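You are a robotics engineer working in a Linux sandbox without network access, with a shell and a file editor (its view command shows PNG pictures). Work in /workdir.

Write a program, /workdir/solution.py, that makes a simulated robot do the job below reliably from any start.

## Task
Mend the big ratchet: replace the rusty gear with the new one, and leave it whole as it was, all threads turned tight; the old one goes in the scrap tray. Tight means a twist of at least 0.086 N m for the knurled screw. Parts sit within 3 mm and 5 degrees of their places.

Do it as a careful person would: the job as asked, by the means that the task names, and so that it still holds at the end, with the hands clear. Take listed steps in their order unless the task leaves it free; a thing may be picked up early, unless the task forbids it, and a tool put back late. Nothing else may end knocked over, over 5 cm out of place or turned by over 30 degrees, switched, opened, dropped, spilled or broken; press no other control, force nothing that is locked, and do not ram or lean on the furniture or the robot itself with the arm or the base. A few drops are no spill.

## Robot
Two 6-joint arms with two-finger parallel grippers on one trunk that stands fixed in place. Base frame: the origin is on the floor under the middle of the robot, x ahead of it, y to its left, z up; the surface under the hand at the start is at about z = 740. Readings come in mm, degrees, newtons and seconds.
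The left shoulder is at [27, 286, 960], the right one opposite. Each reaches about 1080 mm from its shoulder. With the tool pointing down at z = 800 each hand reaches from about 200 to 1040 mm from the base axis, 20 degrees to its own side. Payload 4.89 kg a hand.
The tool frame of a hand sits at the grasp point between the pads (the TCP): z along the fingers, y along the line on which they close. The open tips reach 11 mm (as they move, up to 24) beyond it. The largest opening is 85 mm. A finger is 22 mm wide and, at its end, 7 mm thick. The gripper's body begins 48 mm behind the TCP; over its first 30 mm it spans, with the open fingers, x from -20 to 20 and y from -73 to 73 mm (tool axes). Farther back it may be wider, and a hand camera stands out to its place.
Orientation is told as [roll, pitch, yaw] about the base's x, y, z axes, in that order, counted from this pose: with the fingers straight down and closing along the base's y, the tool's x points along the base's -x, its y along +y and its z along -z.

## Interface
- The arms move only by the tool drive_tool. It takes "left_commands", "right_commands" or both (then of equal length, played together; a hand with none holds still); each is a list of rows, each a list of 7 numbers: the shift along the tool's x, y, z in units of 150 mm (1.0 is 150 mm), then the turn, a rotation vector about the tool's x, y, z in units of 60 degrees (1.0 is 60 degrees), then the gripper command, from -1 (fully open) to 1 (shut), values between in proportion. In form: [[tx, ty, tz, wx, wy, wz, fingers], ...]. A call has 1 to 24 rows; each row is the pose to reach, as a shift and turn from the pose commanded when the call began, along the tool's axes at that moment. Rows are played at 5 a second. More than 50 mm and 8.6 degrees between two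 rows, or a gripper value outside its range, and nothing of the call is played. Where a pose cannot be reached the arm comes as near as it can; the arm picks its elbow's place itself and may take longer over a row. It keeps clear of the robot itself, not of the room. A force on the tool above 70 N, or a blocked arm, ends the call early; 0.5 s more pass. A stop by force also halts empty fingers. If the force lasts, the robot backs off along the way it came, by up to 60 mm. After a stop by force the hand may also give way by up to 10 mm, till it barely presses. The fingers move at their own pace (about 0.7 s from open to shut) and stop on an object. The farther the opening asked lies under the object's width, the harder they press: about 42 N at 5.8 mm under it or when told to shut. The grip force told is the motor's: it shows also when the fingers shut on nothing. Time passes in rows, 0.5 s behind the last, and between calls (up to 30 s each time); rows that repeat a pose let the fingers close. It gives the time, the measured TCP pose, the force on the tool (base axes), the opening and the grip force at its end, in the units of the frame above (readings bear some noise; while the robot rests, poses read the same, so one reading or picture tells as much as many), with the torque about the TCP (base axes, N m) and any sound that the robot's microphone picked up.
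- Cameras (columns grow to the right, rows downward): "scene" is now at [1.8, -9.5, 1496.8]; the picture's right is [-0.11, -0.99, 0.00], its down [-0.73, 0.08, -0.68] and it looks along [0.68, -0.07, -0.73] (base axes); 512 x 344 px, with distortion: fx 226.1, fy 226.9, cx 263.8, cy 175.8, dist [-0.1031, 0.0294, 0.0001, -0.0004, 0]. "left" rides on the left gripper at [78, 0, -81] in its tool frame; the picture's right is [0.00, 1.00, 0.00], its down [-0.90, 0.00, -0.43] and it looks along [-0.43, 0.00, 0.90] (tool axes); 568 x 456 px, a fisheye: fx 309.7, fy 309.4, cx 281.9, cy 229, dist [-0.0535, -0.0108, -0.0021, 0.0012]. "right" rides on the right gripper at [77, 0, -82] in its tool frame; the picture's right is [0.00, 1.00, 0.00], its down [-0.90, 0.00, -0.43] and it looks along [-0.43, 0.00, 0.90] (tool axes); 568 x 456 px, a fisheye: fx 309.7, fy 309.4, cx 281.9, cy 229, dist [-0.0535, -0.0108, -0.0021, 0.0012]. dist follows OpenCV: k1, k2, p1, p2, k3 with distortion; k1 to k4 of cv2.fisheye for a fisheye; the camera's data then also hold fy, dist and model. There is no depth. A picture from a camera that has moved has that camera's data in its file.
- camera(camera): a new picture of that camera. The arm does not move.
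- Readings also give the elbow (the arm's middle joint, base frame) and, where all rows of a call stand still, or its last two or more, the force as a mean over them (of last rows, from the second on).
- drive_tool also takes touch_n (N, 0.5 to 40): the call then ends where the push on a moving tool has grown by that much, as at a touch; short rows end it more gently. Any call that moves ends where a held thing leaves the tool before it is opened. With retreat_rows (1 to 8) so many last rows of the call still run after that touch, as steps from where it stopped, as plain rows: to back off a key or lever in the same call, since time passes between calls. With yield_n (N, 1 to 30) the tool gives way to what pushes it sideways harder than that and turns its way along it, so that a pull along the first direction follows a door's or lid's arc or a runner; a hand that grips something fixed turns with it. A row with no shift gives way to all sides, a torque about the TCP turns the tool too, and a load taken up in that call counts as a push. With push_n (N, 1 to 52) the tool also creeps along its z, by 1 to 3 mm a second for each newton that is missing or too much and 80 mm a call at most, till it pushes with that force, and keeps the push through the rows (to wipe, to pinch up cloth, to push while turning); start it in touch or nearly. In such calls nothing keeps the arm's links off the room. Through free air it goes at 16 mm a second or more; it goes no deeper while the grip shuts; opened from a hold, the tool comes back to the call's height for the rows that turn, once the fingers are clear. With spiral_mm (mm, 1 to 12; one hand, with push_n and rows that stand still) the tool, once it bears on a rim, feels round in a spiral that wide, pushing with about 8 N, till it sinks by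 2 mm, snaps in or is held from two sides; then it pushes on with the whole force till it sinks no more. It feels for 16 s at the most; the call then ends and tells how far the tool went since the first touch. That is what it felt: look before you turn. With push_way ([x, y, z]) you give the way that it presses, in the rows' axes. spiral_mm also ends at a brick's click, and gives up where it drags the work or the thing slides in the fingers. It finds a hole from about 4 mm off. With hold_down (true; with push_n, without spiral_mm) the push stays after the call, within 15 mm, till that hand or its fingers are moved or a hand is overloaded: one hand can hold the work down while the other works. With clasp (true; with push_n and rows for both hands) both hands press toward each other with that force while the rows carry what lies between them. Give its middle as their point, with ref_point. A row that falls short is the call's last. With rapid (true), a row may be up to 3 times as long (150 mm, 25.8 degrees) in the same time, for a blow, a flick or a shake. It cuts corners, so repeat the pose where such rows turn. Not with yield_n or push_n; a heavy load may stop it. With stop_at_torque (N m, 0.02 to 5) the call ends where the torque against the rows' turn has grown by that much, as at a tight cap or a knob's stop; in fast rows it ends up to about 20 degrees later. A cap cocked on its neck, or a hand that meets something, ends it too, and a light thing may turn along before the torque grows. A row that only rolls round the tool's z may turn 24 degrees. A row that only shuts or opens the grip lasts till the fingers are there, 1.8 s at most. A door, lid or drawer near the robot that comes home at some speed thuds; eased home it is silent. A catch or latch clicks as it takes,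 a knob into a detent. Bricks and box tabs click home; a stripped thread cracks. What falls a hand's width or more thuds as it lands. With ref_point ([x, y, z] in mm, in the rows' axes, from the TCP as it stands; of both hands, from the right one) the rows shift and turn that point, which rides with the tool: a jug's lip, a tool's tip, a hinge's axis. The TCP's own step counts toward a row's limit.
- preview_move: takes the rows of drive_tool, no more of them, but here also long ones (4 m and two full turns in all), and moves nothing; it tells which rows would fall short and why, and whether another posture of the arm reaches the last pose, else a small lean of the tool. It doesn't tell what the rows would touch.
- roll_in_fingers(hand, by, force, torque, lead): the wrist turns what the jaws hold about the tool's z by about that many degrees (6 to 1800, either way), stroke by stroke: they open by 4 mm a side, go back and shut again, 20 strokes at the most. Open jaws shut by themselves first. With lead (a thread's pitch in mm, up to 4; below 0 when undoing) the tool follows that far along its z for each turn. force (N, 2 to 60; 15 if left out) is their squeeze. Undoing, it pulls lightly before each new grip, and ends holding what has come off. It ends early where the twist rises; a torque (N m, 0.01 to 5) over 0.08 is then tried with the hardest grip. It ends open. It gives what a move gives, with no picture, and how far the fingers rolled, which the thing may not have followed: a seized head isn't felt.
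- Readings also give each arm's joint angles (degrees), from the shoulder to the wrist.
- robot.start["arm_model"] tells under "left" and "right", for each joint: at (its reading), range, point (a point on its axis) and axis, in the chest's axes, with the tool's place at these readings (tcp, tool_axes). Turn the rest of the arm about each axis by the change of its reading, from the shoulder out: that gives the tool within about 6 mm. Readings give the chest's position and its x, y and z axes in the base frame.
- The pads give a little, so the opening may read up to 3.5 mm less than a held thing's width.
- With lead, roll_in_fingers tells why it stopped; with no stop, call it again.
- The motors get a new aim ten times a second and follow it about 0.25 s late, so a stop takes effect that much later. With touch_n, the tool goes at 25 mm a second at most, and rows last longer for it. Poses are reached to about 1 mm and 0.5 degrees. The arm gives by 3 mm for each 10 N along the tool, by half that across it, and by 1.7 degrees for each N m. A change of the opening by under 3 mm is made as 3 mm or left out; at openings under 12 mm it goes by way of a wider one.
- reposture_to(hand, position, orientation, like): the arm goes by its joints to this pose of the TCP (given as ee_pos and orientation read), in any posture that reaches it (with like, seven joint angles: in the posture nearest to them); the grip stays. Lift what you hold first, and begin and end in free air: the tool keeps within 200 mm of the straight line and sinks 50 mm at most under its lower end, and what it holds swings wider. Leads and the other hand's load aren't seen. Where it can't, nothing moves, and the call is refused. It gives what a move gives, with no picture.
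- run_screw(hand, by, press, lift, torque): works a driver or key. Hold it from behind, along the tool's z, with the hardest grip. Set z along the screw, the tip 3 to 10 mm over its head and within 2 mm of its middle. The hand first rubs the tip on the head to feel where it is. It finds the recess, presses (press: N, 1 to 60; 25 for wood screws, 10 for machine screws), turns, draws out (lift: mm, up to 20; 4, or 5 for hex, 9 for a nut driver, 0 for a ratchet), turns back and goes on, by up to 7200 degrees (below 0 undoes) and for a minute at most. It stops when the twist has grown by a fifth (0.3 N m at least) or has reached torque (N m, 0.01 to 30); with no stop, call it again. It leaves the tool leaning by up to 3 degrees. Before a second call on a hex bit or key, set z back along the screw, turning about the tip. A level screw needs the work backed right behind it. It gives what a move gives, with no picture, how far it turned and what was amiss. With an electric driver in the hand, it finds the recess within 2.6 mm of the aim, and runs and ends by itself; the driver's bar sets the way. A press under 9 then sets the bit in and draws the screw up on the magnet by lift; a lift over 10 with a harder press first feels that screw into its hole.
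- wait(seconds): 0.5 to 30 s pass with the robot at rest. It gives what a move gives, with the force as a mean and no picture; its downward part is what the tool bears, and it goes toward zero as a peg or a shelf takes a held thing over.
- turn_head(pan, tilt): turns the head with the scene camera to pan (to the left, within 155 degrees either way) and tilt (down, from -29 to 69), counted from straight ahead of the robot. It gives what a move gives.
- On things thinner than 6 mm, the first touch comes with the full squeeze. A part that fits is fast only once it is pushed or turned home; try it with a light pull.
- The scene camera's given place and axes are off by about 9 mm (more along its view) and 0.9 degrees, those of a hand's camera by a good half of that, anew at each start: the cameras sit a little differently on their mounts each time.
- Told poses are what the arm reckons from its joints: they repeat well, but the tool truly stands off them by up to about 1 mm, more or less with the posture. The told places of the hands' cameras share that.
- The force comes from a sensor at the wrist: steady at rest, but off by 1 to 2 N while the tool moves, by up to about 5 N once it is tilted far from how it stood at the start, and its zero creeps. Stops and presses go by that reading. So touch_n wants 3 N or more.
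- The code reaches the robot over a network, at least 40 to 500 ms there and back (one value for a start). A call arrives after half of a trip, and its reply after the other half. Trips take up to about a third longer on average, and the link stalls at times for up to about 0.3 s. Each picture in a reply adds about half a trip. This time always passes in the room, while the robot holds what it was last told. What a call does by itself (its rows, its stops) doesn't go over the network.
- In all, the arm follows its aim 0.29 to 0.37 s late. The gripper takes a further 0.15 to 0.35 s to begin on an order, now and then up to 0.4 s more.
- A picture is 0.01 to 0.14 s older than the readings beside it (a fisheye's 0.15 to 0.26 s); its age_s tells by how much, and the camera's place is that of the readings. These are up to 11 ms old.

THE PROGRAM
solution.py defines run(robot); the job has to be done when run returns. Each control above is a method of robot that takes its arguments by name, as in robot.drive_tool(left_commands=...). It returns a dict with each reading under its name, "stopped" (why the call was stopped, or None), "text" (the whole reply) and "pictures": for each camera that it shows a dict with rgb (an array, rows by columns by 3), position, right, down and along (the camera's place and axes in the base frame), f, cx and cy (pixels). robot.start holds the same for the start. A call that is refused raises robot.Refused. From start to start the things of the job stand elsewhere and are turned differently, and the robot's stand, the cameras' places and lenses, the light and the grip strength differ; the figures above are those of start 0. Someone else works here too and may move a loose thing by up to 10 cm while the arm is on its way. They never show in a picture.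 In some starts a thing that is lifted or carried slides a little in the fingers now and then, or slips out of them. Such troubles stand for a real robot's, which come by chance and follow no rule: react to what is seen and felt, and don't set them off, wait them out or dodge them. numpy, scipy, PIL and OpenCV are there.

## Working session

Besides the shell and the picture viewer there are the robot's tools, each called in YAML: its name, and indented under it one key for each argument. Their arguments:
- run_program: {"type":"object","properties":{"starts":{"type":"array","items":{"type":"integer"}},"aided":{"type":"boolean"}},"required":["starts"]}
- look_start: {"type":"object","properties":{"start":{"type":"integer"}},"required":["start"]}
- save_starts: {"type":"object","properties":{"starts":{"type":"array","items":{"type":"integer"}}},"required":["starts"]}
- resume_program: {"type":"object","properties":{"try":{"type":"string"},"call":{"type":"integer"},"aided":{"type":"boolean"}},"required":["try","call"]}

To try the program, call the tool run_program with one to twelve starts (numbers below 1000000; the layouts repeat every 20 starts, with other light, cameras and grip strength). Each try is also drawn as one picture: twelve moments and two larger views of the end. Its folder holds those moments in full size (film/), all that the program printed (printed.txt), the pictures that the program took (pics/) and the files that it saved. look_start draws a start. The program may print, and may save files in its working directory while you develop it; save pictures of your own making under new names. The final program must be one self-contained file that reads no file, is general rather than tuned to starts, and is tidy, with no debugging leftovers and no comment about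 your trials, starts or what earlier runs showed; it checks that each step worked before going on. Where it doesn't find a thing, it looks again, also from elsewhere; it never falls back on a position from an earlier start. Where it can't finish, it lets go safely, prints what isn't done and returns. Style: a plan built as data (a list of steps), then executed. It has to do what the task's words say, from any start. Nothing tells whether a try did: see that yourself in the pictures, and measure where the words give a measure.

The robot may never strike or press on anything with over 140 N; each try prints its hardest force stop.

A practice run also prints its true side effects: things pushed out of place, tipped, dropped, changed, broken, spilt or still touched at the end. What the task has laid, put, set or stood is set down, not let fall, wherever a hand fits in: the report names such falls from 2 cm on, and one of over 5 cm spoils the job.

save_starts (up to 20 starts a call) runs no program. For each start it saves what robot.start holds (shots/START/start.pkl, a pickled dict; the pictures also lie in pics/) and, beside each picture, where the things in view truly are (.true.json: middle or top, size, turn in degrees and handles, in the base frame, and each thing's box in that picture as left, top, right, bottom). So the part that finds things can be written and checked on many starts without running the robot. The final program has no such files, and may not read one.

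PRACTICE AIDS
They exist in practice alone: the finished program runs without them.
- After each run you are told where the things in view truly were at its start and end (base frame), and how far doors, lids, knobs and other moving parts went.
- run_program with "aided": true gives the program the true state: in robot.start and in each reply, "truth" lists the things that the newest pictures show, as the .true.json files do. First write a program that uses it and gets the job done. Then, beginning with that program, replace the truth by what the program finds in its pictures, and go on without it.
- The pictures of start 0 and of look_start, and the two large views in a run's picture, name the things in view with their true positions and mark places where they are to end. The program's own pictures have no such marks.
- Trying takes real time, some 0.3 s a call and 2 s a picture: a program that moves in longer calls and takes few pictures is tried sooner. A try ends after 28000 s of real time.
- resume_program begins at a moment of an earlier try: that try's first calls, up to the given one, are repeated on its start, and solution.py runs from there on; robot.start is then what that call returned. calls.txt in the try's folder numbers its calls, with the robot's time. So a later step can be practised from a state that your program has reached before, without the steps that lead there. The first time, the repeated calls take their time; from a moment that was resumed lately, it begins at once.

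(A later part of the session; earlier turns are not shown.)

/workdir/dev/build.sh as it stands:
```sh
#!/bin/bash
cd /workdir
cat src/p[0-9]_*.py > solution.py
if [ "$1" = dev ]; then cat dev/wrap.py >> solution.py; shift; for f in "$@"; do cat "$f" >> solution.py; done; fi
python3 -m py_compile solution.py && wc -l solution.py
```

```bash
cd /workdir; cat src/p7*.py
```

```text
# ---------------------------------------------------------------------------- the steps

STROKE_LEAD = PITCH * (STROKE[1] - STROKE[0]) / 360
SCREW_GRIP, GEAR_GRIP, COVER_GRIP = 12.3, 5.0, 27.8   # the TCP above a head, a square, the cover's underside
SCREW_GAP, GEAR_GAP, COVER_GAP = 28.0, 40.0, 52.0     # openings to take them and to let them go
COVER_CARRY = SEATED_GEAR_TOP + COVER_GRIP + 6
COVER_ASIDE = POST - np.mean(list(THREADS.values()))  # so far along, the screws hang on either side of the post
COVER_CLEAR = 62.0
GEAR_CARRY = BODY_TOP + GEAR_HEIGHT + GEAR_GRIP + 10
TIGHT = 0.086


def make_room(job):
    job.left.travel(job.left.rest)


def find_the_ratchet(job):
    job.ratchet = search(job.right, "the ratchet", lambda view: spots_of(OLD_GEAR, view),
                         lambda spot: find_ratchet(job.right.peer(spot.xy, TRAVEL + 35)))


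def calibrate_right_camera(job):
    """Work out how the camera sits on its hand, from five sights of the screw block's holes."""
    look_at_block(job)
    arm, block, sights = job.right, job.block, []
    for ahead, height, yaw, pitch in ((50, 85, 0, 25), (0, 140, 0, 0), (0, 90, -90, 0), (0, 90, 90, 0), (0, 60, 0, 0)):
        arm.travel(point(block.xy + (ahead, 0), BLOCK_TOP + height), yaw, pitch, over=BLOCK_TOP + 85)
        view = arm.look()
        seen = find_block(view)
        holes = [hole_centre(view, hole[:2], BLOCK_TOP, 3.8) for hole in block_holes(*seen.xy, seen.yaw)] if seen else [None]
        if any(hole is None for hole in holes) or distance(seen.xy, block.xy) > 25:
            raise Trouble("the screw block's holes are not to be seen")
        holes.sort(key=lambda xy: xy @ heading(block.yaw))
        sights.append((view, view.project([point(xy, BLOCK_TOP) for xy in holes])))
    arm.mount = fit_mount(sights, block_holes, (*block.xy, block.yaw))


def measure_ratchet(job):
    """Take the ratchet's place from its cover and its two screws together."""
    arm = job.right
    cover = inspect_cover(job, job.ratchet)
    if not cover or cover.z != BODY_TOP:
        raise Trouble("the cover's outline is unclear")
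    view, axes = arm.look(), [cover.xy]
    for along in THREADS.values():
        head = find_head(view, cover.xy + along * heading(cover.yaw), HEAD_TOP)
        axes += [head.xy - along * heading(cover.yaw)] if head else []
    job.ratchet = cover._replace(xy=np.mean(axes, axis=0))
    job.cover, job.old_gear = job.ratchet, [job.ratchet]


def reach_for_screw(arm, xy, z, yaw):
    arm.set_grip(SCREW_GAP)
    arm.travel(point(xy, z + 30), np.clip(yaw, -20, 20))
    arm.move(point(xy, z + 30), yaw)
    arm.reach_down(xy, z, yaw)


def regrip_screw(arm, xy, z, yaw):
    """Let go of the head, bring the wrist round to this yaw and take the head again."""
    arm.set_grip(SCREW_GAP)
    arm.move(point(xy, z), yaw)
    arm.move(point(xy, z), yaw)
    arm.take(HEAD_WIDTH)


def holds_fast(arm):
    """Pull lightly at the held screw: does its thread hold it?"""
    start = arm.pos
    held = arm.move(start + 4 * UP, step=1.0, touch_n=TOUCH) or arm.pos[2] < start[2] + 1.5
    arm.move(start, step=2.0)
    return held


def undo_screw(job, name):
    """Turn a screw out of its thread, and leave it standing in the cover."""
    arm, xy, z = job.right, job.thread(name), HEAD_TOP + SCREW_GRIP
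    reach_for_screw(arm, xy, z, STROKE[0])
    for stroke in range(1, 16):
        regrip_screw(arm, xy, z, STROKE[0])
        arm.move(arm.pos + STROKE_LEAD * UP, STROKE[1])
        if stroke * STROKE_LEAD > THREAD_DEPTH + 0.5 and not holds_fast(arm):
            arm.set_grip(SCREW_GAP)
            return
    raise Trouble("the screw does not come out")


def fetch_screw(job, xy, z):
    """Bring a screw that has left the cover back to its hole at xy, and keep hold of it."""
    arm = job.right
    gather_screws(job)
    head = best_of([head for _, head in block_contents(job)], 0.0)
    if not head:
        raise Trouble("there is no screw in the block")
    reach_for_screw(arm, head.xy, head.z + SCREW_GRIP, job.yaw)
    arm.take(HEAD_WIDTH)
    arm.lift()
    arm.travel(point(xy, z + 30), job.yaw)
    arm.move(point(xy, z + 30), STROKE[1])
    arm.set_in(xy, z + 0.5, STROKE[1], feel=3.0)


def start_screw(job, name):
    """Turn the screw that stands in the cover until its thread holds it."""
    arm, xy, z = job.right, job.thread(name), HEAD_TOP + THREAD_DEPTH + SCREW_GRIP
    if heads_in_cover(job)[name]:
        reach_for_screw(arm, xy, z - 2, STROKE[1])
        arm.take(HEAD_WIDTH)
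    else:
        fetch_screw(job, xy, z)
    for _ in range(5):
        arm.move(None, STROKE[0], push_n=4.0)
        regrip_screw(arm, xy, z - 2, STROKE[1])
        if holds_fast(arm):
            arm.set_grip(SCREW_GAP)
            return
    raise Trouble("the thread does not take the screw")


def tighten_screw(job, name):
    """Run a started screw down to its seat, then turn on until the pads slip, and read the twist."""
    arm, xy, z = job.right, job.thread(name), HEAD_TOP + SCREW_GRIP
    if distance(arm.pos, xy) > 5 or arm.pos[2] > z + 10:
        reach_for_screw(arm, xy, z + 1, STROKE[1])
    for _ in range(12):
        regrip_screw(arm, xy, z + 1, STROKE[1])
        if not arm.move(arm.pos - STROKE_LEAD * UP, STROKE[0], stop_at_torque=0.08):
            continue
        regrip_screw(arm, xy, z, max(arm.yaw, 0.0))
        idle, twists = arm.twist, []
        for turn in (16, 8, 8, 8, 8, 8, 8):
            arm.move(None, arm.yaw - turn)
            twists.append(arm.twist - idle)
        if max(twists) >= TIGHT:
            arm.set_grip(SCREW_GAP)
            return
    raise Trouble("the screw does not come tight")


def ready_cover(job):
    """Measure the cover, after gathering any screw that has left it; one that is out of reach now is fetched later."""
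    look_at_cover(job)
    if not all(heads_in_cover(job).values()):
        attempt(job, "gather the screws", gather_screws, tries=2)
        look_at_cover(job)


def beside_gear(job):
    """Does the cover lie so that the gear's square is in a finger's way?"""
    return 12 < distance(job.cover.xy, job.ratchet.xy) < COVER_CLEAR


def carry_cover(job, place, feel=0.0):
    """Take the cover by its collar, lay it down at this place and measure how it then lies.

    The fingers close along a flat cover, across one beside the gear, and on the level line of one that leans.
    """
    arm, cover, z = job.right, job.cover, place.z + COVER_GRIP
    dip, turn = np.angle(cover.tilt, deg=True), wrap(cover.yaw - place.yaw)
    facing = 0.0 if beside_gear(job) else dip if cover.tilt else 90.0
    yaw = wrap(cover.yaw + facing - turn / 2 + 20, 180) + turn / 2 - 20
    end_yaw, lean = yaw - turn, abs(cover.tilt) * heading(cover.yaw + dip - yaw)[0]
    tcp = point(cover.xy, cover.z) - COVER_GRIP * attitude(yaw, lean)[:, 2]
    arm.set_grip(COVER_GAP)
    arm.travel(point(tcp, max(tcp[2] + 30, TRAVEL - 15)), yaw, lean, over=TRAVEL - 15)
    arm.reach_down(tcp[:2], tcp[2], yaw, early=10.0)
    arm.take(BOSS_WIDTH)
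    arm.lift()
    arm.travel(point(place.xy, COVER_CARRY if feel else z + 14), end_yaw, over=COVER_CARRY)
    arm.set_in(place.xy, z, end_yaw, feel)
    arm.set_grip(COVER_GAP)
    job.cover = place
    look_at_cover(job)


def lay_cover_aside(job):
    """Lay the cover, with the screws standing in it, across the body's end and the handle's post."""
    carry_cover(job, job.ratchet._replace(xy=job.ratchet.xy + COVER_ASIDE * heading(job.ratchet.yaw)))
    if distance(job.cover.xy, job.ratchet.xy) < COVER_CLEAR:
        raise Trouble("the cover is not clear of the gear")


def take_off_cover(job):
    ready_cover(job)
    lay_cover_aside(job)


def put_on_cover(job):
    ready_cover(job)
    if beside_gear(job) or job.cover.tilt:
        lay_cover_aside(job)
    carry_cover(job, job.ratchet, feel=3.0)
    off = max(distance(job.cover.xy, job.ratchet.xy), distance(holes_of(job.cover)["outer"].xy, job.thread("outer")))
    if job.cover.z != BODY_TOP or off > 2.0:
        raise Trouble("the cover does not sit right")


def grip_square(arm, gear):
    """Take a standing gear by its square, after a last look that it is still there."""
    yaw = wrap(gear.yaw, 90)
    arm.set_grip(GEAR_GAP)
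    arm.travel(point(gear.xy, gear.z + GEAR_GRIP + 30), yaw)
    if fit_outline([arm.look()], SQUARE_OUTLINE, gear, 2.4, 3.0).score < 0.25:
        raise Trouble("the gear is no longer where it was seen")
    arm.reach_down(gear.xy, gear.z + GEAR_GRIP, yaw)
    arm.take(SQUARE)


def take_gear(arm, gear):
    grip_square(arm, gear)
    arm.move(arm.pos + 10 * UP, step=5.0)


def calibrate_left_camera(job):
    """Work out how the camera sits on its hand, from sights of the rusty gear's square, whose place is known."""
    job.right.travel(job.right.rest)
    arm, top, sights = job.left, point(job.ratchet.xy, SEATED_GEAR_TOP), []
    for shift in ((45, 0, 90), (0, 0, 130), (0, 50, 50), (0, -40, 50), (0, 0, 35)):
        arm.travel(top + shift, over=TRAVEL - 15, within=40.0)
        view = arm.look()
        square = fit_outline([view], SQUARE_OUTLINE, job.ratchet._replace(z=SEATED_GEAR_TOP), 6 if sights else 13, 8)
        if square.score < 0.25:
            raise Trouble("the rusty gear's square is unclear")
        sights.append((view, view.project(point(square.xy, square.z))))
        arm.mount = fit_mount(sights, lambda: top)


def lies_in_tray(job):
    offsets = [spot.xy - job.tray.xy for spot in spots_of(OLD_GEAR, look_at_tray(job))]
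    return any(abs(way @ heading(job.tray.yaw)) < 62 and abs(way @ heading(job.tray.yaw + 90)) < 52 for way in offsets)


def scrap_old_gear(job):
    arm, z = job.left, TRAY_FLOOR + GEAR_HEIGHT + GEAR_GRIP
    if not lies_in_tray(job):
        gear = look_for(job, arm, OLD_GEAR, job.old_gear)
        job.old_gear = [gear]
        if isinstance(gear, Pose):
            take_gear(arm, gear)
            arm.travel(point(job.tray.xy, z + 34), over=GEAR_CARRY)
            arm.set_in(job.tray.xy, z, 0.0)
            arm.set_grip(GEAR_GAP)
        else:
            held = pick_up(arm, OLD_GEAR, gear)
            put_down(arm, OLD_GEAR, held, point(job.tray.xy, TRAY_FLOOR), gear.tilt, arm.yaw)
        if not lies_in_tray(job):
            raise Trouble("the rusty gear is not in the tray")
    arm.travel(arm.rest)


def seated_gear(job):
    gear = inspect_part(job, job.right, NEW_GEAR, job.ratchet)
    if not isinstance(gear, Pose) or distance(gear.xy, job.ratchet.xy) > 2.5:
        raise Trouble("the new gear does not sit right")
    return gear._replace(xy=job.ratchet.xy)


def fit_new_gear(job):
    arm, gear = job.right, standing_new_gear(job)
    job.new_gear = [gear, job.ratchet]
    take_gear(arm, gear)
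    across = heading(job.ratchet.yaw + 90)
    beside = job.ratchet.xy + 70 * across * np.sign((gear.xy - job.ratchet.xy) @ across)
    arm.travel(point(job.ratchet.xy, GEAR_CARRY), job.yaw, over=GEAR_CARRY,
               via=[beside] * (distance(gear.xy, job.ratchet.xy) > 60))
    arm.set_in(job.ratchet.xy, SEATED_GEAR_TOP + GEAR_GRIP, job.yaw, feel=3.0)
    arm.set_grip(GEAR_GAP)
    job.new_gear = [job.ratchet]
    seated_gear(job)


def square_up_gear(job):
    """Turn the new gear, if need be, until its square stands as the old one's did."""
    arm = job.right
    for _ in range(3):
        gear = seated_gear(job)
        if abs(wrap(gear.yaw - job.ratchet.yaw, 90)) < 2.0:
            return
        grip_square(arm, gear)
        arm.move(None, job.yaw)
        arm.set_grip(GEAR_GAP)
    raise Trouble("the new gear's square is not true to the ratchet")


def check_ratchet(job):
    if not all(heads_in_cover(job).values()):
        raise Trouble("a screw is missing")
    job.right.travel(job.right.rest)


PLAN = [
    ("make room for the right arm", make_room),
    ("find the ratchet", find_the_ratchet),
    ("calibrate the right camera", calibrate_right_camera),
    ("measure the ratchet", measure_ratchet),
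    ("undo the outer screw", undo_screw, "outer"),
    ("undo the inner screw", undo_screw, "inner"),
    ("take off the cover", take_off_cover),
    ("calibrate the left camera", calibrate_left_camera),
    ("put the rusty gear in the scrap tray", scrap_old_gear),
    ("fit the new gear", fit_new_gear),
    ("put on the cover", put_on_cover),
    ("start the inner screw", start_screw, "inner"),
    ("start the outer screw", start_screw, "outer"),
    ("tighten the outer screw", tighten_screw, "outer"),
    ("tighten the inner screw", tighten_screw, "inner"),
    ("square up the new gear", square_up_gear),
    ("look the ratchet over", check_ratchet),
]


def attempt(job, title, action, *details, tries=6):
    """Try a step until it works; between tries, nothing stays in the hands."""
    for _ in range(tries):
        try:
            action(job, *details)
            return True
        except Trouble as trouble:
            print(f"Trying to {title}: {trouble}")
            for arm in (job.left, job.right):
                with contextlib.suppress(Trouble):
                    arm.let_go()
    return False


def run(robot):
    job = Job(robot)
    for done, step in enumerate(PLAN):
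        if not attempt(job, *step):
            print("Not done: " + "; ".join(title for title, *_ in PLAN[done:]))
            return
    print("The ratchet is mended, and the rusty gear is in the scrap tray.")
```

```bash
cd /workdir; cat dev/wrap.py dev/drop.py dev/k4.py dev/x3.py dev/lg.py dev/ev.py; ls runs | tail -20
```

```text
# ---- development wrapper
import pickle as _pk, sys as _sys, traceback as _tb
np.set_printoptions(precision=1, suppress=True, linewidth=220)
_real_run = run
def _where():
    f, names = _sys._getframe(2), []
    while f:
        n = f.f_code.co_name
        if n in ("run", "_real_run"): break
        if n not in ("_play", "move", "travel", "search", "look", "attempt", "places", "inspect", "<lambda>", "call", "candidates", "_where", "<genexpr>"): names.append(n)
        f = f.f_back
    return ">".join(names[::-1])
class _Spy:
    def __init__(s, robot):
        s.robot, s.start, s.Refused, s.n, s.known = robot, robot.start, robot.Refused, 0, {}
        s.last = robot.start; s.log = open("log.txt", "w"); s.truth(robot.start)
    def truth(s, r):
        t = r.get("truth")
        if not t: return ""
        t = t["things"] if isinstance(t, dict) else t
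        s.things = t; out = ""; k = 0
        for x in t:
            if "centre" not in x or x["name"] in ("scrap", "leaflet"): continue
            n = x["name"]
            if n == "knurled screw": k += 1; n = "screw%d" % k
            v = (*x["centre"], x["yaw"], x["tilt"])
            if s.known.get(n) != v: out += " [%s %g %g %g y%g t%g]" % (n.replace("ratchet ", ""), *v)
            s.known[n] = v
        return out
    def __getattr__(s, name):
        def call(**kw):
            s.n += 1
            r = getattr(s.robot, name)(**kw)
            side = kw.get("camera") or kw.get("hand") or ("left" if "left_commands" in kw else "right")
            if side == "scene": side = "right"
            o = {k: v for k, v in kw.items() if "commands" not in k and k != "camera"}
            rows = kw.get(side + "_commands")
            if "time" in r: s.last = r
            g = lambda k: s.last.get(side + "_" + k)
            snd = [l for l in r["text"].split("\n") if "sound" in l or "short" in l]
            if name != "wait": s.log.write("%d %.1f %s %s %s%s p%s o%s F%s T%s op%s/%s %s%s%s\n" % (s.n, s.last["time"], _where(), side[0], len(rows) if rows else name, o or "", g("ee_pos"), g("orientation"), g("contact_force"), g("ft_torque") and g("ft_torque")[2], g("opening"), g("finger_force"), (r.get("stopped") or "")[16:90], snd or "", s.truth(r)))
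            s.log.flush()
            if name == "camera":
                _pk.dump(dict(pic=r["pictures"][kw["camera"]], pos=g("ee_pos"), ori=g("orientation"), opening=g("opening"), known=dict(s.known), truth=r.get("truth"), mount=_JOB[0].right.mount if side == "right" else _JOB[0].left.mount, where=_where()), open("v%03d.pkl" % s.n, "wb"))
            return r
        return call
_JOB = []
_job_init = Job.__init__
def _init(s, robot): _job_init(s, robot); _JOB[:] = [s]
Job.__init__ = _init
_fit = fit_outline
def fit_outline(view, outline, *a, **k):
    p = _fit(view, outline, *a, **k)
    _SPY[0].log.write("      fit %s n%d: %.2f %.2f yaw %.2f z %.1f score %.2f\n" % (_sys._getframe(1).f_code.co_name, len(outline), *p.xy, p.yaw, p.z, p.score))
    return p
_SPY = []
_print = print
def print(*a, **k):
    _print(*a, **k)
    if _SPY and not k: _SPY[0].log.write("!!! " + " ".join(map(str, a)) + "\n")
def run(robot):
    spy = _Spy(robot); _SPY[:] = [spy]
    try: _real_run(spy)
    except Exception: _tb.print_exc(file=_sys.stdout)
    print("calls", spy.n)
_fm = fit_mount
def fit_mount(sights, marks, unknowns=()):
    m = _fm(sights, marks, unknowns)
    r = "" if len(unknowns) else np.array([v.set_mount(m).project(marks()) - p for v, p in sights]).ravel()
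    _SPY[0].log.write("      mount %s res %s\n" % (m, r))
    return m

# ---- development: deliberate drops
import os as _os
_RNG = np.random.default_rng(int.from_bytes(_os.urandom(4), "little"))
_ARM = {"left": None}      # distance still to be carried before the drop
_play0 = Arm._play
def _play(self, poses, **options):
    todo = _ARM.get("todo")
    if todo is None or not self.load or (_ARM.get("width") and _ARM["width"] != self.load):
        return _play0(self, poses, **options)
    last = self.pos
    for k, pose in enumerate(poses):
        todo -= np.linalg.norm(pose[:3] - last); last = pose[:3]
        if todo <= 0:
            rows = []
            for j, pose in enumerate(poses[:k + 2]):
                turn = Rotation.from_matrix(self.axes.T @ attitude(*pose[3:])).as_rotvec(degrees=True)
                rows.append([*map(float, self.axes.T @ (pose[:3] - self.pos) / 150), *map(float, turn / 60), 1.0 if j < k else 1 - 2 * (self.load + 6) / OPEN])
            rows += [rows[-1]] * 2
            self._note(self.robot.drive_tool(**{f"{self.side}_commands": rows[:24]}))
            print("DROP of width", self.load, "at", self.pos)
            _ARM["todo"] = None; self.load = None
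            self._note(self.robot.wait(seconds=2.0))
            raise Slipped("it slipped out of the fingers")
    _ARM["todo"] = todo
    return _play0(self, poses, **options)
Arm._play = _play
def _known(): return _SPY[0].known
def _state():
    return " ".join("[%s %g %g %g y%g t%g]" % (n, *v) for n, v in _known().items() if "block" not in n and "tray" not in n)
_KINDS=["off","old","new","on"]

# deliberate drop in one chosen carry, then the whole job goes on
_PLAN0 = list(PLAN)
def _arm(kind):
    lo, hi, w = dict(off=(15, 125, BOSS_WIDTH), on=(15, 125, BOSS_WIDTH), old=(25, 200, SQUARE), new=(20, 200, SQUARE))[kind]
    def go(job):
        _ARM["todo"], _ARM["width"] = _RNG.uniform(lo, hi), w
        print("arming", kind, round(_ARM["todo"]))
    return ("arm", go)
_KINDS = globals().get("_KINDS") or ["off", "old", "new"]
PLAN[:] = []
for _s in _PLAN0:
    for _k, _t in (("off", "take off"), ("old", "put the rusty"), ("new", "fit the new"), ("on", "put on")):
        if _s[0].startswith(_t) and _k in _KINDS: PLAN.append(_arm(_k))
    PLAN.append(_s)
_fp = fit_part
def fit_part(views, part, xy):
    p = _fp(views, part, xy)
    _SPY[0].log.write("      fit_part %s: %.1f %.1f %.1f yaw %.0f tilt %.0f score %.2f | %s\n" % (part.name, *p.xy, p.z, p.yaw, p.tilt, p.score, _state()))
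    return p
import sys,re,glob
d=glob.glob('/workdir/runs/%s*'%sys.argv[1])[0]; a,b=int(sys.argv[2]),int(sys.argv[3]); n=0
pat=sys.argv[4] if len(sys.argv)>4 else None
for l in open(d+'/log.txt'):
    m=re.match(r'(\d+) ',l)
    if m: n=int(m.group(1))
    if a<=n<=b and (re.search(pat,l) if pat else not re.search(r'fit find_(cover|block)|>rise r|>rise l',l) and not (re.search(r'>(peer|survey|set_grip|inspect_part|inspect_cover) [rl] \d',l) and '] [' not in l and '  [' not in l and 'take>' not in l)):
        l=l.rstrip().replace(', ',',').replace("'",'').replace('the force on the tool changed by as much as was asked; the comm','TOUCH').replace('ght hand): ','').replace('t hand): ','')
        l=re.sub(r'\d? ?\((ri|lef)\w* ?force on the tool changed[a-z ;]*','TOUCH ',l); l=re.sub(r'TOUCH[a-z ]*','TOUCH ',l)
        l=re.sub(r'^(\d+) \S+ (\w+>)*(\w+>\w+)',r'\1 \3',l); l=re.sub(r' T-?[\d.]+ op',' op',l); l=re.sub(r'(\d)\.\d(?=[,\]].* op)',lambda m:m.group(0),l)
        l=re.sub(r'o\[([^,]*),([^,]*),([^\]]*)\]',lambda m:'o%.0f,%.0f,%.0f'%tuple(map(float,m.groups())),l)
        l=re.sub(r'F\[([^,]*),([^,]*),([^\]]*)\]',lambda m:'F%.0f,%.0f,%.0f'%tuple(map(float,m.groups())),l)
        if ' camera ' in l: l=re.sub(r' F\S+ op\S+','',l)
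        if 'fit_part' in l: l=re.sub(r'\[(ratchet cover|rusty gear|new gear)[^\]]*\]','',l) if 'screw:' in l else re.sub(r'\[(ratchet cover|screw)[^\]]*\]','',l)
        print(l[:220])
import pickle,glob,sys,time
import numpy as np
np.set_printoptions(precision=2,suppress=True,linewidth=220)
import os
for f in sorted(glob.glob('/workdir/src/p[123]_*.py')): exec(open(f).read())
def L(f,m=None):
    d=pickle.load(open(f,'rb')); o=d['ori']
    v=View(d['pic'],np.zeros(6) if m is None else m,np.array(d['pos']),attitude(o[2],o[1],o[0]),d['opening']); v.d=d; return v
def save(name, im, gamma=0.7):
    cv2.imwrite("/workdir/pics/" + name, (255 * (np.clip(im,0,255)[:, :, ::-1] / 255.) ** gamma).astype(np.uint8))
def tile(ims,cols):
    ims=list(ims)
    while len(ims)%cols: ims.append(np.zeros_like(ims[0]))
    return np.vstack([np.hstack(ims[i:i+cols]) for i in range(0,len(ims),cols)])
M=pickle.load(open('/workdir/dev/mounts.pkl','rb'))
026_start42
026_start44
026_start46
026_start47
027_start40
027_start41
027_start42
027_start44
027_start47
027_start48
028_start100
028_start101
028_start102
028_start103
029_start40
029_start41
029_start47
029_start48
029_start52
029_start55
```

```bash
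cd /workdir; echo '_KINDS=["off","on"]' > dev/k2.py; dev/build.sh dev dev/drop.py dev/k2.py dev/x3.py; python3 -m pyflakes solution.py 2>/dev/null | head
```

```text
1371 solution.py
```

run_program:
  starts: [40,52,41,47,48,55]
  aided: true

```text
start 40: the program ran to its end; ended at 1089 s after 662 calls; force stops 0; side effects: none; picture: runs/030_start40/film.png
truly, at the start (base frame, mm): new gear middle [573.0, -103.0, 771.0], turned -9.0 degrees; ratchet cover middle [730.0, -127.0, 797.0], turned -90.0 degrees; knurled screw middle [730.0, -143.0, 796.0], turned -90.0 degrees; knurled screw middle [730.0, -180.0, 796.0], turned -90.0 degrees; rusty gear middle [730.0, -90.0, 794.0], turned -90.0 degrees; scrap top [678.0, 71.0, 744.0], turned -66.0 degrees; screw block middle [615.0, -340.0, 750.0], turned -90.0 degrees; scrap tray middle [678.0, 71.0, 756.0], turned -66.0 degrees; gear block middle [605.0, -220.0, 746.0], turned -90.0 degrees
truly, at the end (base frame, mm): new gear middle [730.0, -90.0, 795.0], turned 0.0 degrees; ratchet cover middle [730.0, -127.0, 797.0], turned -90.0 degrees; knurled screw middle [730.0, -143.0, 796.0], turned -168.0 degrees; knurled screw middle [730.0, -180.0, 796.0], turned -150.0 degrees; rusty gear middle [679.0, 72.0, 775.0], turned -90.0 degrees; scrap top [678.0, 71.0, 744.0], turned -66.0 degrees; screw block middle [605.0, -340.0, 750.0], turned -90.0 degrees; gear block middle [605.0, -220.0, 746.0], turned -90.0 degrees
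arming off 21
DROP of width 38.6 at [729.9 -89.1 860. ]
Trying to take off the cover: it slipped out of the fingers
arming on 115
DROP of width 38.6 at [729.9 -89.5 860.1]
Trying to put on the cover: it slipped out of the fingers
Trying to gather the screws: a fallen screw cannot be taken where it lies
The ratchet is mended, and the rusty gear is in the scrap tray.
calls 662

start 52: the program ran to its end; ended at 848 s after 533 calls; force stops 0; side effects: none; picture: runs/030_start52/film.png
truly, at the start (base frame, mm): new gear middle [512.0, -26.0, 771.0], turned -171.0 degrees; ratchet cover middle [730.0, -27.0, 797.0], turned -90.0 degrees; knurled screw middle [730.0, -43.0, 796.0], turned -90.0 degrees; knurled screw middle [730.0, -80.0, 796.0], turned -90.0 degrees; rusty gear middle [730.0, 10.0, 794.0], turned -90.0 degrees; scrap top [745.0, 234.0, 744.0], turned -53.0 degrees; screw block middle [615.0, -240.0, 750.0], turned -90.0 degrees; gear block middle [605.0, -120.0, 746.0], turned -90.0 degrees; leaflet middle [896.0, -120.0, 873.0], turned -89.0 degrees; scrap tray middle [745.0, 234.0, 756.0], turned -53.0 degrees
truly, at the end (base frame, mm): new gear middle [730.0, 10.0, 795.0], turned -180.0 degrees; ratchet cover middle [730.0, -27.0, 797.0], turned -90.0 degrees; knurled screw middle [730.0, -43.0, 796.0], turned -73.0 degrees; knurled screw middle [730.0, -80.0, 796.0], turned -169.0 degrees; rusty gear middle [746.0, 234.0, 775.0], turned -90.0 degrees; scrap top [745.0, 234.0, 744.0], turned -53.0 degrees; screw block middle [618.0, -241.0, 750.0], turned -92.0 degrees; scrap tray middle [745.0, 234.0, 756.0], turned -53.0 degrees; gear block middle [605.0, -120.0, 746.0], turned -90.0 degrees
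arming off 39
DROP of width 38.6 at [729.9   9.9 861.5]
Trying to take off the cover: it slipped out of the fingers
arming on 100
DROP of width 38.6 at [730.6  10.  860. ]
Trying to put on the cover: it slipped out of the fingers
The ratchet is mended, and the rusty gear is in the scrap tray.
calls 533

start 41: the program ran to its end; ended at 1064 s after 641 calls; force stops 0; side effects: none; picture: runs/030_start41/film.png
truly, at the start (base frame, mm): new gear middle [755.0, -177.0, 771.0], turned 87.0 degrees; ratchet cover middle [680.0, -77.0, 797.0], turned -90.0 degrees; knurled screw middle [680.0, -93.0, 796.0], turned -90.0 degrees; knurled screw middle [680.0, -130.0, 796.0], turned -90.0 degrees; rusty gear middle [680.0, -40.0, 794.0], turned -90.0 degrees; scrap top [654.0, 181.0, 744.0], turned -104.0 degrees; scrap tray middle [654.0, 181.0, 756.0], turned -104.0 degrees; screw block middle [565.0, -290.0, 750.0], turned -90.0 degrees; gear block middle [555.0, -170.0, 746.0], turned -90.0 degrees; leaflet middle [920.0, -123.0, 873.0], turned -96.0 degrees
truly, at the end (base frame, mm): new gear middle [680.0, -40.0, 795.0], turned 90.0 degrees; ratchet cover middle [680.0, -77.0, 797.0], turned -89.0 degrees; knurled screw middle [680.0, -93.0, 796.0], turned 171.0 degrees; knurled screw middle [680.0, -130.0, 796.0], turned -153.0 degrees; rusty gear middle [655.0, 182.0, 775.0], turned -90.0 degrees; scrap top [654.0, 181.0, 744.0], turned -104.0 degrees; screw block middle [565.0, -290.0, 750.0], turned -90.0 degrees; gear block middle [555.0, -170.0, 746.0], turned -90.0 degrees; scrap tray middle [654.0, 181.0, 756.0], turned -104.0 degrees
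arming off 100
DROP of width 38.6 at [679.9 -75.2 860.3]
Trying to take off the cover: it slipped out of the fingers
Trying to fit the new gear: the gear is no longer where it was seen
arming on 85
DROP of width 38.6 at [679.9 -64.1 859.8]
Trying to put on the cover: it slipped out of the fingers
Trying to put on the cover: it slipped out of the fingers
The ratchet is mended, and the rusty gear is in the scrap tray.
calls 641

start 47: the program ran to its end; ended at 808 s after 461 calls; force stops 0; side effects: none; picture: runs/030_start47/film.png
truly, at the start (base frame, mm): new gear middle [516.0, 37.0, 771.0], turned -81.0 degrees; ratchet cover middle [630.0, 23.0, 797.0], turned -90.0 degrees; knurled screw middle [630.0, 7.0, 796.0], turned -90.0 degrees; knurled screw middle [630.0, -30.0, 796.0], turned -90.0 degrees; rusty gear middle [630.0, 60.0, 794.0], turned -90.0 degrees; scrap top [576.0, 247.0, 744.0], turned -65.0 degrees; scrap tray middle [576.0, 247.0, 756.0], turned -65.0 degrees; screw block middle [515.0, -190.0, 750.0], turned -90.0 degrees; gear block middle [505.0, -70.0, 746.0], turned -90.0 degrees; leaflet middle [808.0, 13.0, 873.0], turned -93.0 degrees
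truly, at the end (base frame, mm): new gear middle [630.0, 60.0, 795.0], turned -90.0 degrees; ratchet cover middle [630.0, 23.0, 797.0], turned -89.0 degrees; knurled screw middle [630.0, 7.0, 796.0], turned -170.0 degrees; knurled screw middle [630.0, -30.0, 796.0], turned -161.0 degrees; rusty gear middle [576.0, 247.0, 775.0], turned -90.0 degrees; scrap top [576.0, 247.0, 744.0], turned -65.0 degrees; scrap tray middle [576.0, 247.0, 756.0], turned -65.0 degrees; screw block middle [515.0, -190.0, 750.0], turned -90.0 degrees; gear block middle [505.0, -70.0, 746.0], turned -90.0 degrees
arming off 22
DROP of width 38.6 at [629.2  60.  859.6]
Trying to take off the cover: it slipped out of the fingers
arming on 28
DROP of width 38.6 at [629.6 -34.1 860.6]
Trying to put on the cover: it slipped out of the fingers
The ratchet is mended, and the rusty gear is in the scrap tray.
calls 461

start 48: the program ran to its end; ended at 786 s after 493 calls; force stops 0; side effects: none; picture: runs/030_start48/film.png
truly, at the start (base frame, mm): new gear middle [571.0, -31.0, 771.0], turned -36.0 degrees; ratchet cover middle [730.0, -27.0, 797.0], turned -90.0 degrees; knurled screw middle [730.0, -43.0, 796.0], turned -90.0 degrees; knurled screw middle [730.0, -80.0, 796.0], turned -90.0 degrees; rusty gear middle [730.0, 10.0, 794.0], turned -90.0 degrees; scrap top [711.0, 227.0, 744.0], turned -72.0 degrees; screw block middle [615.0, -240.0, 750.0], turned -90.0 degrees; gear block middle [605.0, -120.0, 746.0], turned -90.0 degrees; scrap tray middle [711.0, 227.0, 756.0], turned -72.0 degrees
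truly, at the end (base frame, mm): new gear middle [730.0, 10.0, 795.0], turned 0.0 degrees; ratchet cover middle [730.0, -26.0, 797.0], turned -90.0 degrees; knurled screw middle [730.0, -43.0, 796.0], turned -170.0 degrees; knurled screw middle [730.0, -80.0, 796.0], turned 54.0 degrees; rusty gear middle [711.0, 229.0, 775.0], turned -90.0 degrees; scrap top [711.0, 227.0, 744.0], turned -72.0 degrees; screw block middle [615.0, -240.0, 750.0], turned -90.0 degrees; scrap tray middle [711.0, 227.0, 756.0], turned -72.0 degrees; gear block middle [605.0, -120.0, 746.0], turned -90.0 degrees
arming off 24
DROP of width 38.6 at [729.8  10.3 861. ]
Trying to take off the cover: it slipped out of the fingers
arming on 18
DROP of width 38.6 at [731.6 -83.7 860.6]
Trying to put on the cover: it slipped out of the fingers
The ratchet is mended, and the rusty gear is in the scrap tray.
calls 493

start 55: the program ran to its end; ended at 829 s after 440 calls; force stops 0; side effects: none; picture: runs/030_start55/film.png
truly, at the start (base frame, mm): new gear middle [665.0, -174.0, 779.0], turned -74.0 degrees; ratchet cover middle [780.0, -77.0, 797.0], turned -90.0 degrees; knurled screw middle [780.0, -93.0, 796.0], turned -90.0 degrees; knurled screw middle [780.0, -130.0, 796.0], turned -90.0 degrees; rusty gear middle [780.0, -40.0, 794.0], turned -90.0 degrees; scrap top [636.0, 10.0, 744.0], turned 91.0 degrees; screw block middle [665.0, -290.0, 750.0], turned -90.0 degrees; gear block middle [665.0, -174.0, 746.0], turned -74.0 degrees; scrap tray middle [636.0, 10.0, 756.0], turned 91.0 degrees
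truly, at the end (base frame, mm): new gear middle [780.0, -40.0, 795.0], turned -88.0 degrees; ratchet cover middle [780.0, -77.0, 797.0], turned -90.0 degrees; knurled screw middle [780.0, -93.0, 796.0], turned -164.0 degrees; knurled screw middle [780.0, -130.0, 796.0], turned -178.0 degrees; rusty gear middle [634.0, 10.0, 775.0], turned -90.0 degrees; scrap top [636.0, 10.0, 744.0], turned 91.0 degrees; screw block middle [665.0, -290.0, 750.0], turned -90.0 degrees; gear block middle [665.0, -174.0, 746.0], turned -74.0 degrees
arming off 28
DROP of width 38.6 at [779.8 -40.  859.5]
Trying to take off the cover: it slipped out of the fingers
arming on 120
DROP of width 38.6 at [780.4 -40.3 860.8]
Trying to put on the cover: it slipped out of the fingers
The ratchet is mended, and the rusty gear is in the scrap tray.
calls 440
```

```bash
cd /workdir; grep -n '!!!' runs/030_start40/log.txt; grep -n 'screw block' runs/030_start40/log.txt | cut -c1-250 | head; echo; grep -n -B6 -A1 '!!! Trying to put on' runs/030_start41/log.txt | cut -c1-300
```

```text
135:!!! arming off 21
158:!!! DROP of width 38.6 at [729.9 -89.1 860. ]
159:!!! Trying to take off the cover: it slipped out of the fingers
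274:!!! arming on 115
296:!!! DROP of width 38.6 at [729.9 -89.5 860.1]
297:!!! Trying to put on the cover: it slipped out of the fingers
407:!!! Trying to gather the screws: a fallen screw cannot be taken where it lies
687:!!! The ratchet is mended, and the rusty gear is in the scrap tray.
688:!!! calls 662
405:391 631.7 put_on_cover>ready_cover>gather_screws>right_part>pick_up>reach_down r 21{'touch_n': 8.0} p[632.6, -339.6, 773.7] o[0.0, -35.1, -0.2] F[-0.1, -3.1, -2.1] T0.24 op31.5/0.2 1 (right hand): the force on the tool changed by as much as was a
555:531 868.7 start_screw>fetch_screw>take>set_grip r 1 p[605.1, -319.5, 786.5] o[0.0, 0.0, -0.1] F[-0.2, 0.3, 1.2] T0.02 op16.7/33.7  [screw2 605 -319 762 y-90 t1] [screw block 605 -340 750 y-90 t0]

339-328 516.8 put_on_cover>carry_cover>reach_down r 8{'touch_n': 8.0} p[681.8, -133.4, 818.3] o[-0.2, -0.1, 0.7] F[-0.6, 0.4, 4.2] T-0.02 op52.4/0.6 
340-329 517.8 put_on_cover>carry_cover>reach_down r 1 p[681.6, -134.2, 817.9] o[-0.2, -0.2, 0.8] F[1.6, 1.1, 5.1] T0.03 op52.4/0.2 
341-330 519.9 put_on_cover>carry_cover>take>set_grip r 1 p[681.5, -134.1, 820.0] o[-0.6, -0.5, 0.7] F[0.5, 0.6, 9.6] T-0.03 op38.9/33.1  [cover 680 -171 800 y-90 t3] [screw2 680 -223 802 y9 t3]
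342-331 521.4 put_on_cover>carry_cover>lift r 3{'touch_n': 12.0} p[680.2, -134.1, 825.5] o[0.6, 0.1, 0.7] F[0.3, 0.1, -2.5] T-0.01 op38.9/33.3  [cover 679 -170 805 y-90 t1] [screw1 679 -186 805 y11 t1] [screw2 679 -223 806 y9 t1]
343-332 523.8 put_on_cover>carry_cover r 8 p[679.9, -64.1, 859.8] o[0.1, 0.0, 0.2] F[0.1, -0.6, 0.8] T-0.01 op45.1/0.0  [cover 680 -132 799 y-90 t2] [screw1 680 -148 799 y12 t2] [screw2 680 -185 800 y10 t2]
344-!!! DROP of width 38.6 at [679.9 -64.1 859.8]
345:!!! Trying to put on the cover: it slipped out of the fingers
346-334 527.9 let_go>set_grip r 1 p[679.9, -64.2, 859.8] o[0.1, 0.0, 0.2] F[0.2, -0.4, 0.5] T-0.01 op57.1/0.1 
--
363-349 550.0 put_on_cover>lay_cover_aside>carry_cover>reach_down r 1 p[680.6, -95.5, 855.5] o[0.2, -0.2, -89.2] F[0.2, 0.1, 1.0] T0.0 op52.0/0.0 
364-350 552.4 put_on_cover>lay_cover_aside>carry_cover>reach_down r 8{'touch_n': 8.0} p[680.3, -95.6, 817.5] o[0.1, -0.2, -89.2] F[0.3, -0.1, 1.1] T0.01 op52.0/0.0 
365-351 553.4 put_on_cover>lay_cover_aside>carry_cover>reach_down r 1 p[680.6, -96.6, 817.7] o[0.2, -0.2, -89.2] F[0.0, 0.4, 1.0] T0.01 op52.0/0.0 
366-352 555.5 put_on_cover>lay_cover_aside>carry_cover>take>set_grip r 1 p[680.4, -96.5, 819.0] o[0.1, -0.2, -89.2] F[0.1, -0.2, 3.4] T0.01 op38.9/33.4  [cover 680 -133 799 y-90 t2] [screw2 680 -186 800 y10 t2]
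367-353 557.0 put_on_cover>lay_cover_aside>carry_cover>lift r 3{'touch_n': 12.0} p[680.4, -96.5, 827.6] o[0.1, -0.1, -89.2] F[-0.1, 0.2, -2.5] T-0.01 op38.9/33.8  [cover 680 -133 805 y-90 t2] [screw1 680 -148 804 y12 t2] [screw2 680 -185 803 y10 t2]
368-354 558.5 put_on_cover>lay_cover_aside>carry_cover r 7 p[680.8, -119.2, 859.9] o[0.3, -0.1, -89.1] F[0.2, 0.3, 0.6] T0.0 op0.0/1.9  (right hand): the held thing left the tool; the commanded pose is now the [cover 680 -124 797 y-90 t0] [screw1 673 -141 801 y13 t50] [screw2 679 -178 797 y18 t9]
369:!!! Trying to put on the cover: it slipped out of the fingers
370-355 559.9 let_go>set_grip r 1 p[680.9, -119.6, 860.0] o[0.3, -0.2, -89.2] F[0.3, 0.5, 0.5] T0.01 op12.0/0.0 
```

View /workdir/runs/030_start40/film.png

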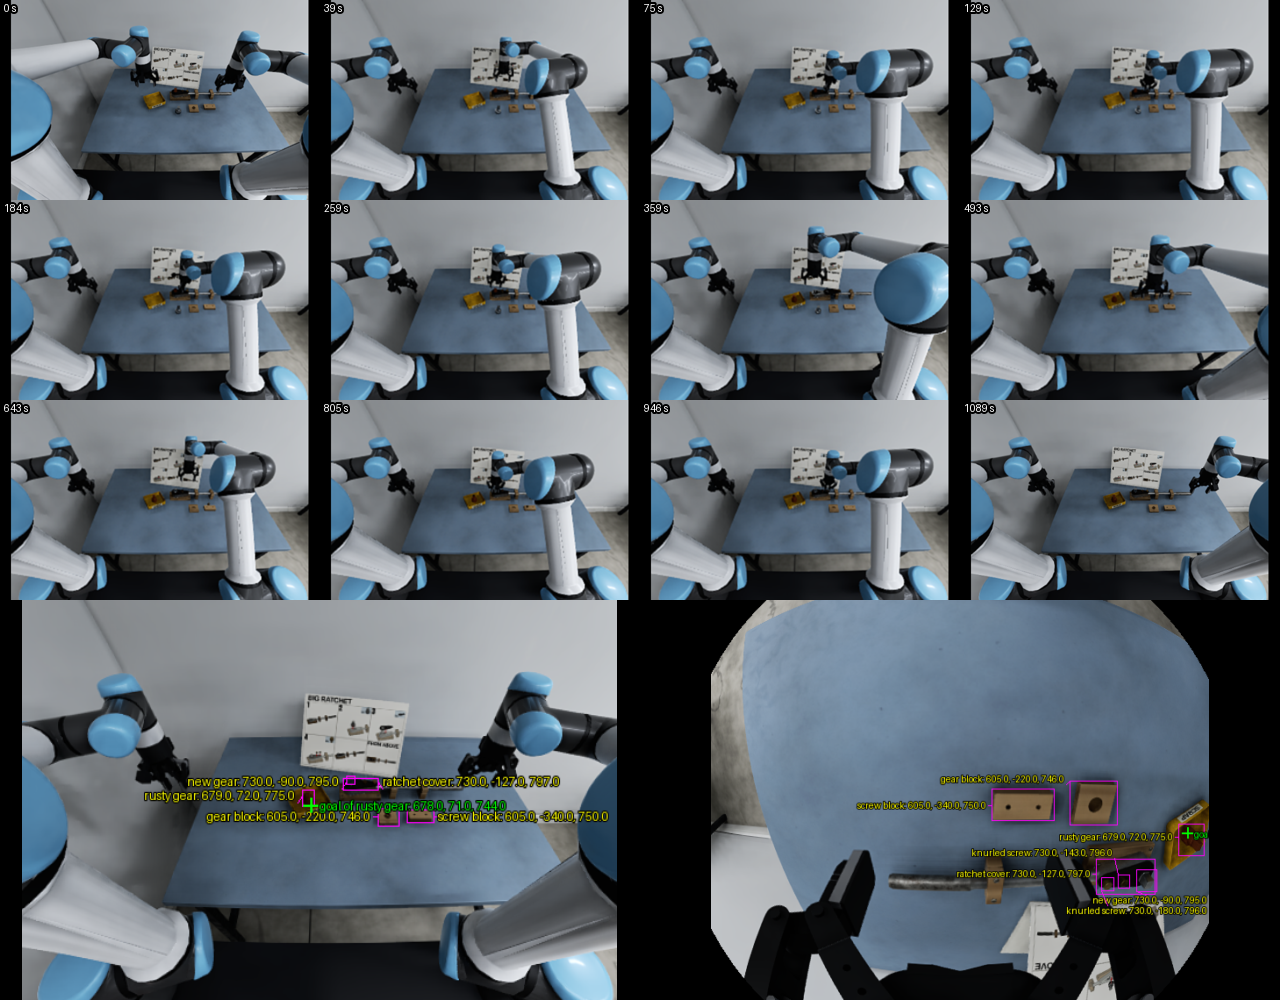

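```bash
cd /workdir; python3 dev/lg.py 030_start40 285 400 | head -90
```

```text
287 inspect_cover>peer r camera p[767.2,-237.4,875.8] o0,15,0
      fit inspect_cover n151: 739.33 -176.94 yaw -93.59 z 790.0 score 0.10
290 look_at_cover>inspect_cover r camera p[731.4,-140.3,860.0] o-0,-0,1
      fit fit_in_space n151: 730.23 -89.51 yaw -89.81 z 789.4 score 0.48
      fit fit_in_space n151: 730.08 -89.74 yaw -89.89 z 790.0 score 0.48
294 heads_in_cover>peer r camera p[766.1,-161.0,875.1] o-0,15,0
      fit find_head n26: 730.77 -142.89 yaw 0.00 z 811.0 score 0.39
      fit find_head n26: 728.07 -183.71 yaw 0.00 z 811.0 score 0.28
297 heads_in_cover>peer r camera p[765.1,-161.0,875.1] o-0,15,0
      fit find_head n26: 730.85 -143.04 yaw 0.00 z 811.0 score 0.40
      fit find_head n26: 728.37 -183.49 yaw 0.00 z 811.0 score 0.28
300 look_at>peer r camera p[650.9,-339.6,874.2] o-0,15,0
      fit find_head n26: 618.72 -315.63 yaw 0.00 z 774.0 score 0.16
      fit find_head n26: 618.53 -364.43 yaw 0.00 z 774.0 score 0.17
303 inspect_part>peer r camera p[765.8,-180.3,885.0] o0,15,0
306 look_for>inspect_part r camera p[751.0,-200.1,860.5] o0,-0,-50
309 look_for>inspect_part r camera p[750.1,-199.7,859.7] o0,0,50
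      fit_part a fallen screw: 752.1 -201.0 755.4 yaw -47 tilt 154 score 0.88 |   [screw1 730 -143 802 y7 t0] [screw2 649 -342 748 y72 t90] 
312 look_for>survey r camera p[590.1,-60.1,1000.5] o0,8,0
315 inspect_part>peer r camera p[797.1,-157.2,885.7] o0,12,0
318 inspect_part>peer r camera p[672.6,-327.5,884.6] o0,15,-0
321 look_for>inspect_part r camera p[641.8,-340.3,860.0] o0,0,-50
324 look_for>inspect_part r camera p[641.9,-340.3,860.0] o0,0,50
      fit_part a fallen screw: 642.0 -339.9 749.0 yaw 164 tilt 99 score 1.34 |   [screw1 730 -143 802 y7 t0] [screw2 649 -342 748 y72 t90] 
327 clearing>survey r camera p[479.7,-151.2,1000.9] o-0,8,0
329 right_part>pick_up r 7 p[642.2,-340.2,874.7] o-0,-0,-16 F0,0,1 op29.6/0.1
330 pick_up>reach_down r 1 p[641.9,-340.1,869.8] o-0,-0,-16 F0,-0,0 op29.6/0.1
331 pick_up>reach_down r 21{touch_n: 8.0} p[642.7,-339.8,783.7] o-0,0,-16 F-0,0,2 op29.6/0.2 TOUCH [screw2 649 -342 748 y73 t90]
334 right_part>pick_up r 12 p[648.7,-341.3,874.7] o-0,-0,74 F-1,0,-0 op39.5/0.0
335 pick_up>reach_down r 1 p[647.8,-342.1,869.5] o-0,0,74 F-0,0,0 op39.5/0.0
336 pick_up>reach_down r 22{touch_n: 8.0} p[648.4,-342.1,782.6] o0,0,74 F-1,0,1 op39.5/0.7 TOUCH 
339 right_part>pick_up r 7 p[643.9,-342.3,874.8] o0,-0,24 F0,0,-0 op36.9/0.1
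340 pick_up>reach_down r 1 p[642.6,-343.4,869.1] o0,0,24 F-0,0,0 op36.9/0.1
341 pick_up>reach_down r 21{touch_n: 8.0} p[643.2,-343.0,783.3] o0,0,24 F-0,0,2 op36.9/0.1 TOUCH 
344 right_part>pick_up r 10 p[643.3,-338.7,875.7] o-0,-0,-56 F-0,-0,0 op36.9/0.1
345 pick_up>reach_down r 1 p[644.0,-337.7,870.7] o0,0,-56 F0,0,1 op36.9/0.1
346 pick_up>reach_down r 22{touch_n: 8.0} p[645.6,-338.2,783.2] o0,0,-56 F-0,0,1 op36.9/0.0 TOUCH 
349 right_part>pick_up r 6 p[634.9,-338.3,875.0] o0,0,-16 F0,-0,0 op29.6/0.1
350 pick_up>reach_down r 1 p[634.1,-338.3,870.7] o0,0,-16 F0,0,1 op29.6/0.0
351 pick_up>reach_down r 22{touch_n: 8.0} p[634.3,-336.9,783.8] o0,0,-16 F-0,0,1 op29.6/0.0 TOUCH 
354 right_part>pick_up r 12 p[647.4,-348.7,874.8] o0,0,74 F1,0,0 op39.5/0.0
355 pick_up>reach_down r 1 p[646.3,-350.2,869.5] o0,0,74 F0,0,1 op39.5/0.0
356 pick_up>reach_down r 22{touch_n: 8.0} p[646.9,-348.9,782.8] o0,0,74 F-0,0,2 op39.9/0.1 TOUCH 
359 right_part>pick_up r 7 p[636.2,-345.5,874.4] o0,0,24 F0,0,0 op36.9/0.0
360 pick_up>reach_down r 1 p[636.2,-345.5,869.6] o0,0,24 F0,0,1 op36.9/0.1
361 pick_up>reach_down r 21{touch_n: 8.0} p[635.9,-345.1,783.0] o0,0,24 F0,0,1 op36.9/0.2 TOUCH 
364 right_part>pick_up r 10 p[639.5,-331.3,874.9] o0,0,-56 F-0,0,1 op36.9/0.0
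365 pick_up>reach_down r 1 p[640.8,-332.7,870.0] o0,-0,-56 F0,0,1 op36.9/0.0
366 pick_up>reach_down r 22{touch_n: 8.0} p[639.4,-331.9,783.1] o-0,-0,-56 F-0,0,2 op36.9/0.0 TOUCH 
369 right_part>pick_up r 6 p[650.3,-342.9,874.9] o-0,0,-16 F-1,0,1 op29.6/0.1
370 pick_up>reach_down r 1 p[650.4,-341.2,870.0] o0,0,-16 F-0,0,1 op29.6/0.1
371 pick_up>reach_down r 21{touch_n: 8.0} p[649.8,-341.9,783.9] o0,-0,-16 F0,-0,2 op29.6/0.0 TOUCH [screw2 650 -342 748 y74 t90]
374 right_part>pick_up r 12 p[651.1,-334.1,874.5] o-0,0,74 F-0,0,0 op39.5/0.1
375 pick_up>reach_down r 1 p[651.2,-334.2,869.6] o-0,0,74 F-0,-0,1 op39.5/0.1
376 pick_up>reach_down r 22{touch_n: 8.0} p[651.5,-334.6,782.9] o-0,0,74 F-1,0,3 op39.9/0.5 TOUCH 
379 right_part>pick_up r 7 p[650.1,-339.1,874.7] o0,0,24 F0,1,0 op36.9/0.0
380 pick_up>reach_down r 1 p[650.1,-338.6,869.6] o-0,-0,24 F-0,1,1 op36.9/0.0
381 pick_up>reach_down r 22{touch_n: 8.0} p[650.0,-339.7,782.7] o0,0,24 F-0,0,2 op36.9/0.4 TOUCH 
384 right_part>pick_up r 10 p[648.3,-344.7,875.3] o0,0,-56 F0,0,0 op36.9/0.1
385 pick_up>reach_down r 1 p[648.4,-345.8,870.1] o0,0,-56 F0,0,1 op36.9/0.0
386 pick_up>reach_down r 22{touch_n: 8.0} p[649.4,-345.7,783.3] o0,0,-56 F-0,1,2 op36.9/0.7 TOUCH 
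389 right_part>pick_up r 9 p[632.1,-339.9,875.4] o0,-35,0 F0,-3,-2 op31.5/0.1
390 pick_up>reach_down r 1 p[631.1,-339.7,870.1] o0,-35,-0 F0,-2,-2 op31.5/0.1
391 pick_up>reach_down r 21{touch_n: 8.0} p[632.6,-339.6,773.7] o0,-35,-0 F-0,-3,-2 op31.5/0.2 TOUCH [screw block 604 -340 750 y-90 t0]
!!! Trying to gather the screws: a fallen screw cannot be taken where it lies
396 heads_in_cover>peer r camera p[766.3,-161.9,875.8] o0,15,-0
      fit find_head n26: 730.55 -142.81 yaw 0.00 z 811.0 score 0.38
      fit find_head n26: 727.77 -183.64 yaw 0.00 z 811.0 score 0.27
399 look_at>peer r camera p[650.1,-340.7,876.4] o-0,15,0
      fit find_head n26: 607.95 -315.05 yaw 0.00 z 774.0 score 0.17
      fit find_head n26: 609.00 -364.23 yaw 0.00 z 774.0 score 0.17
```

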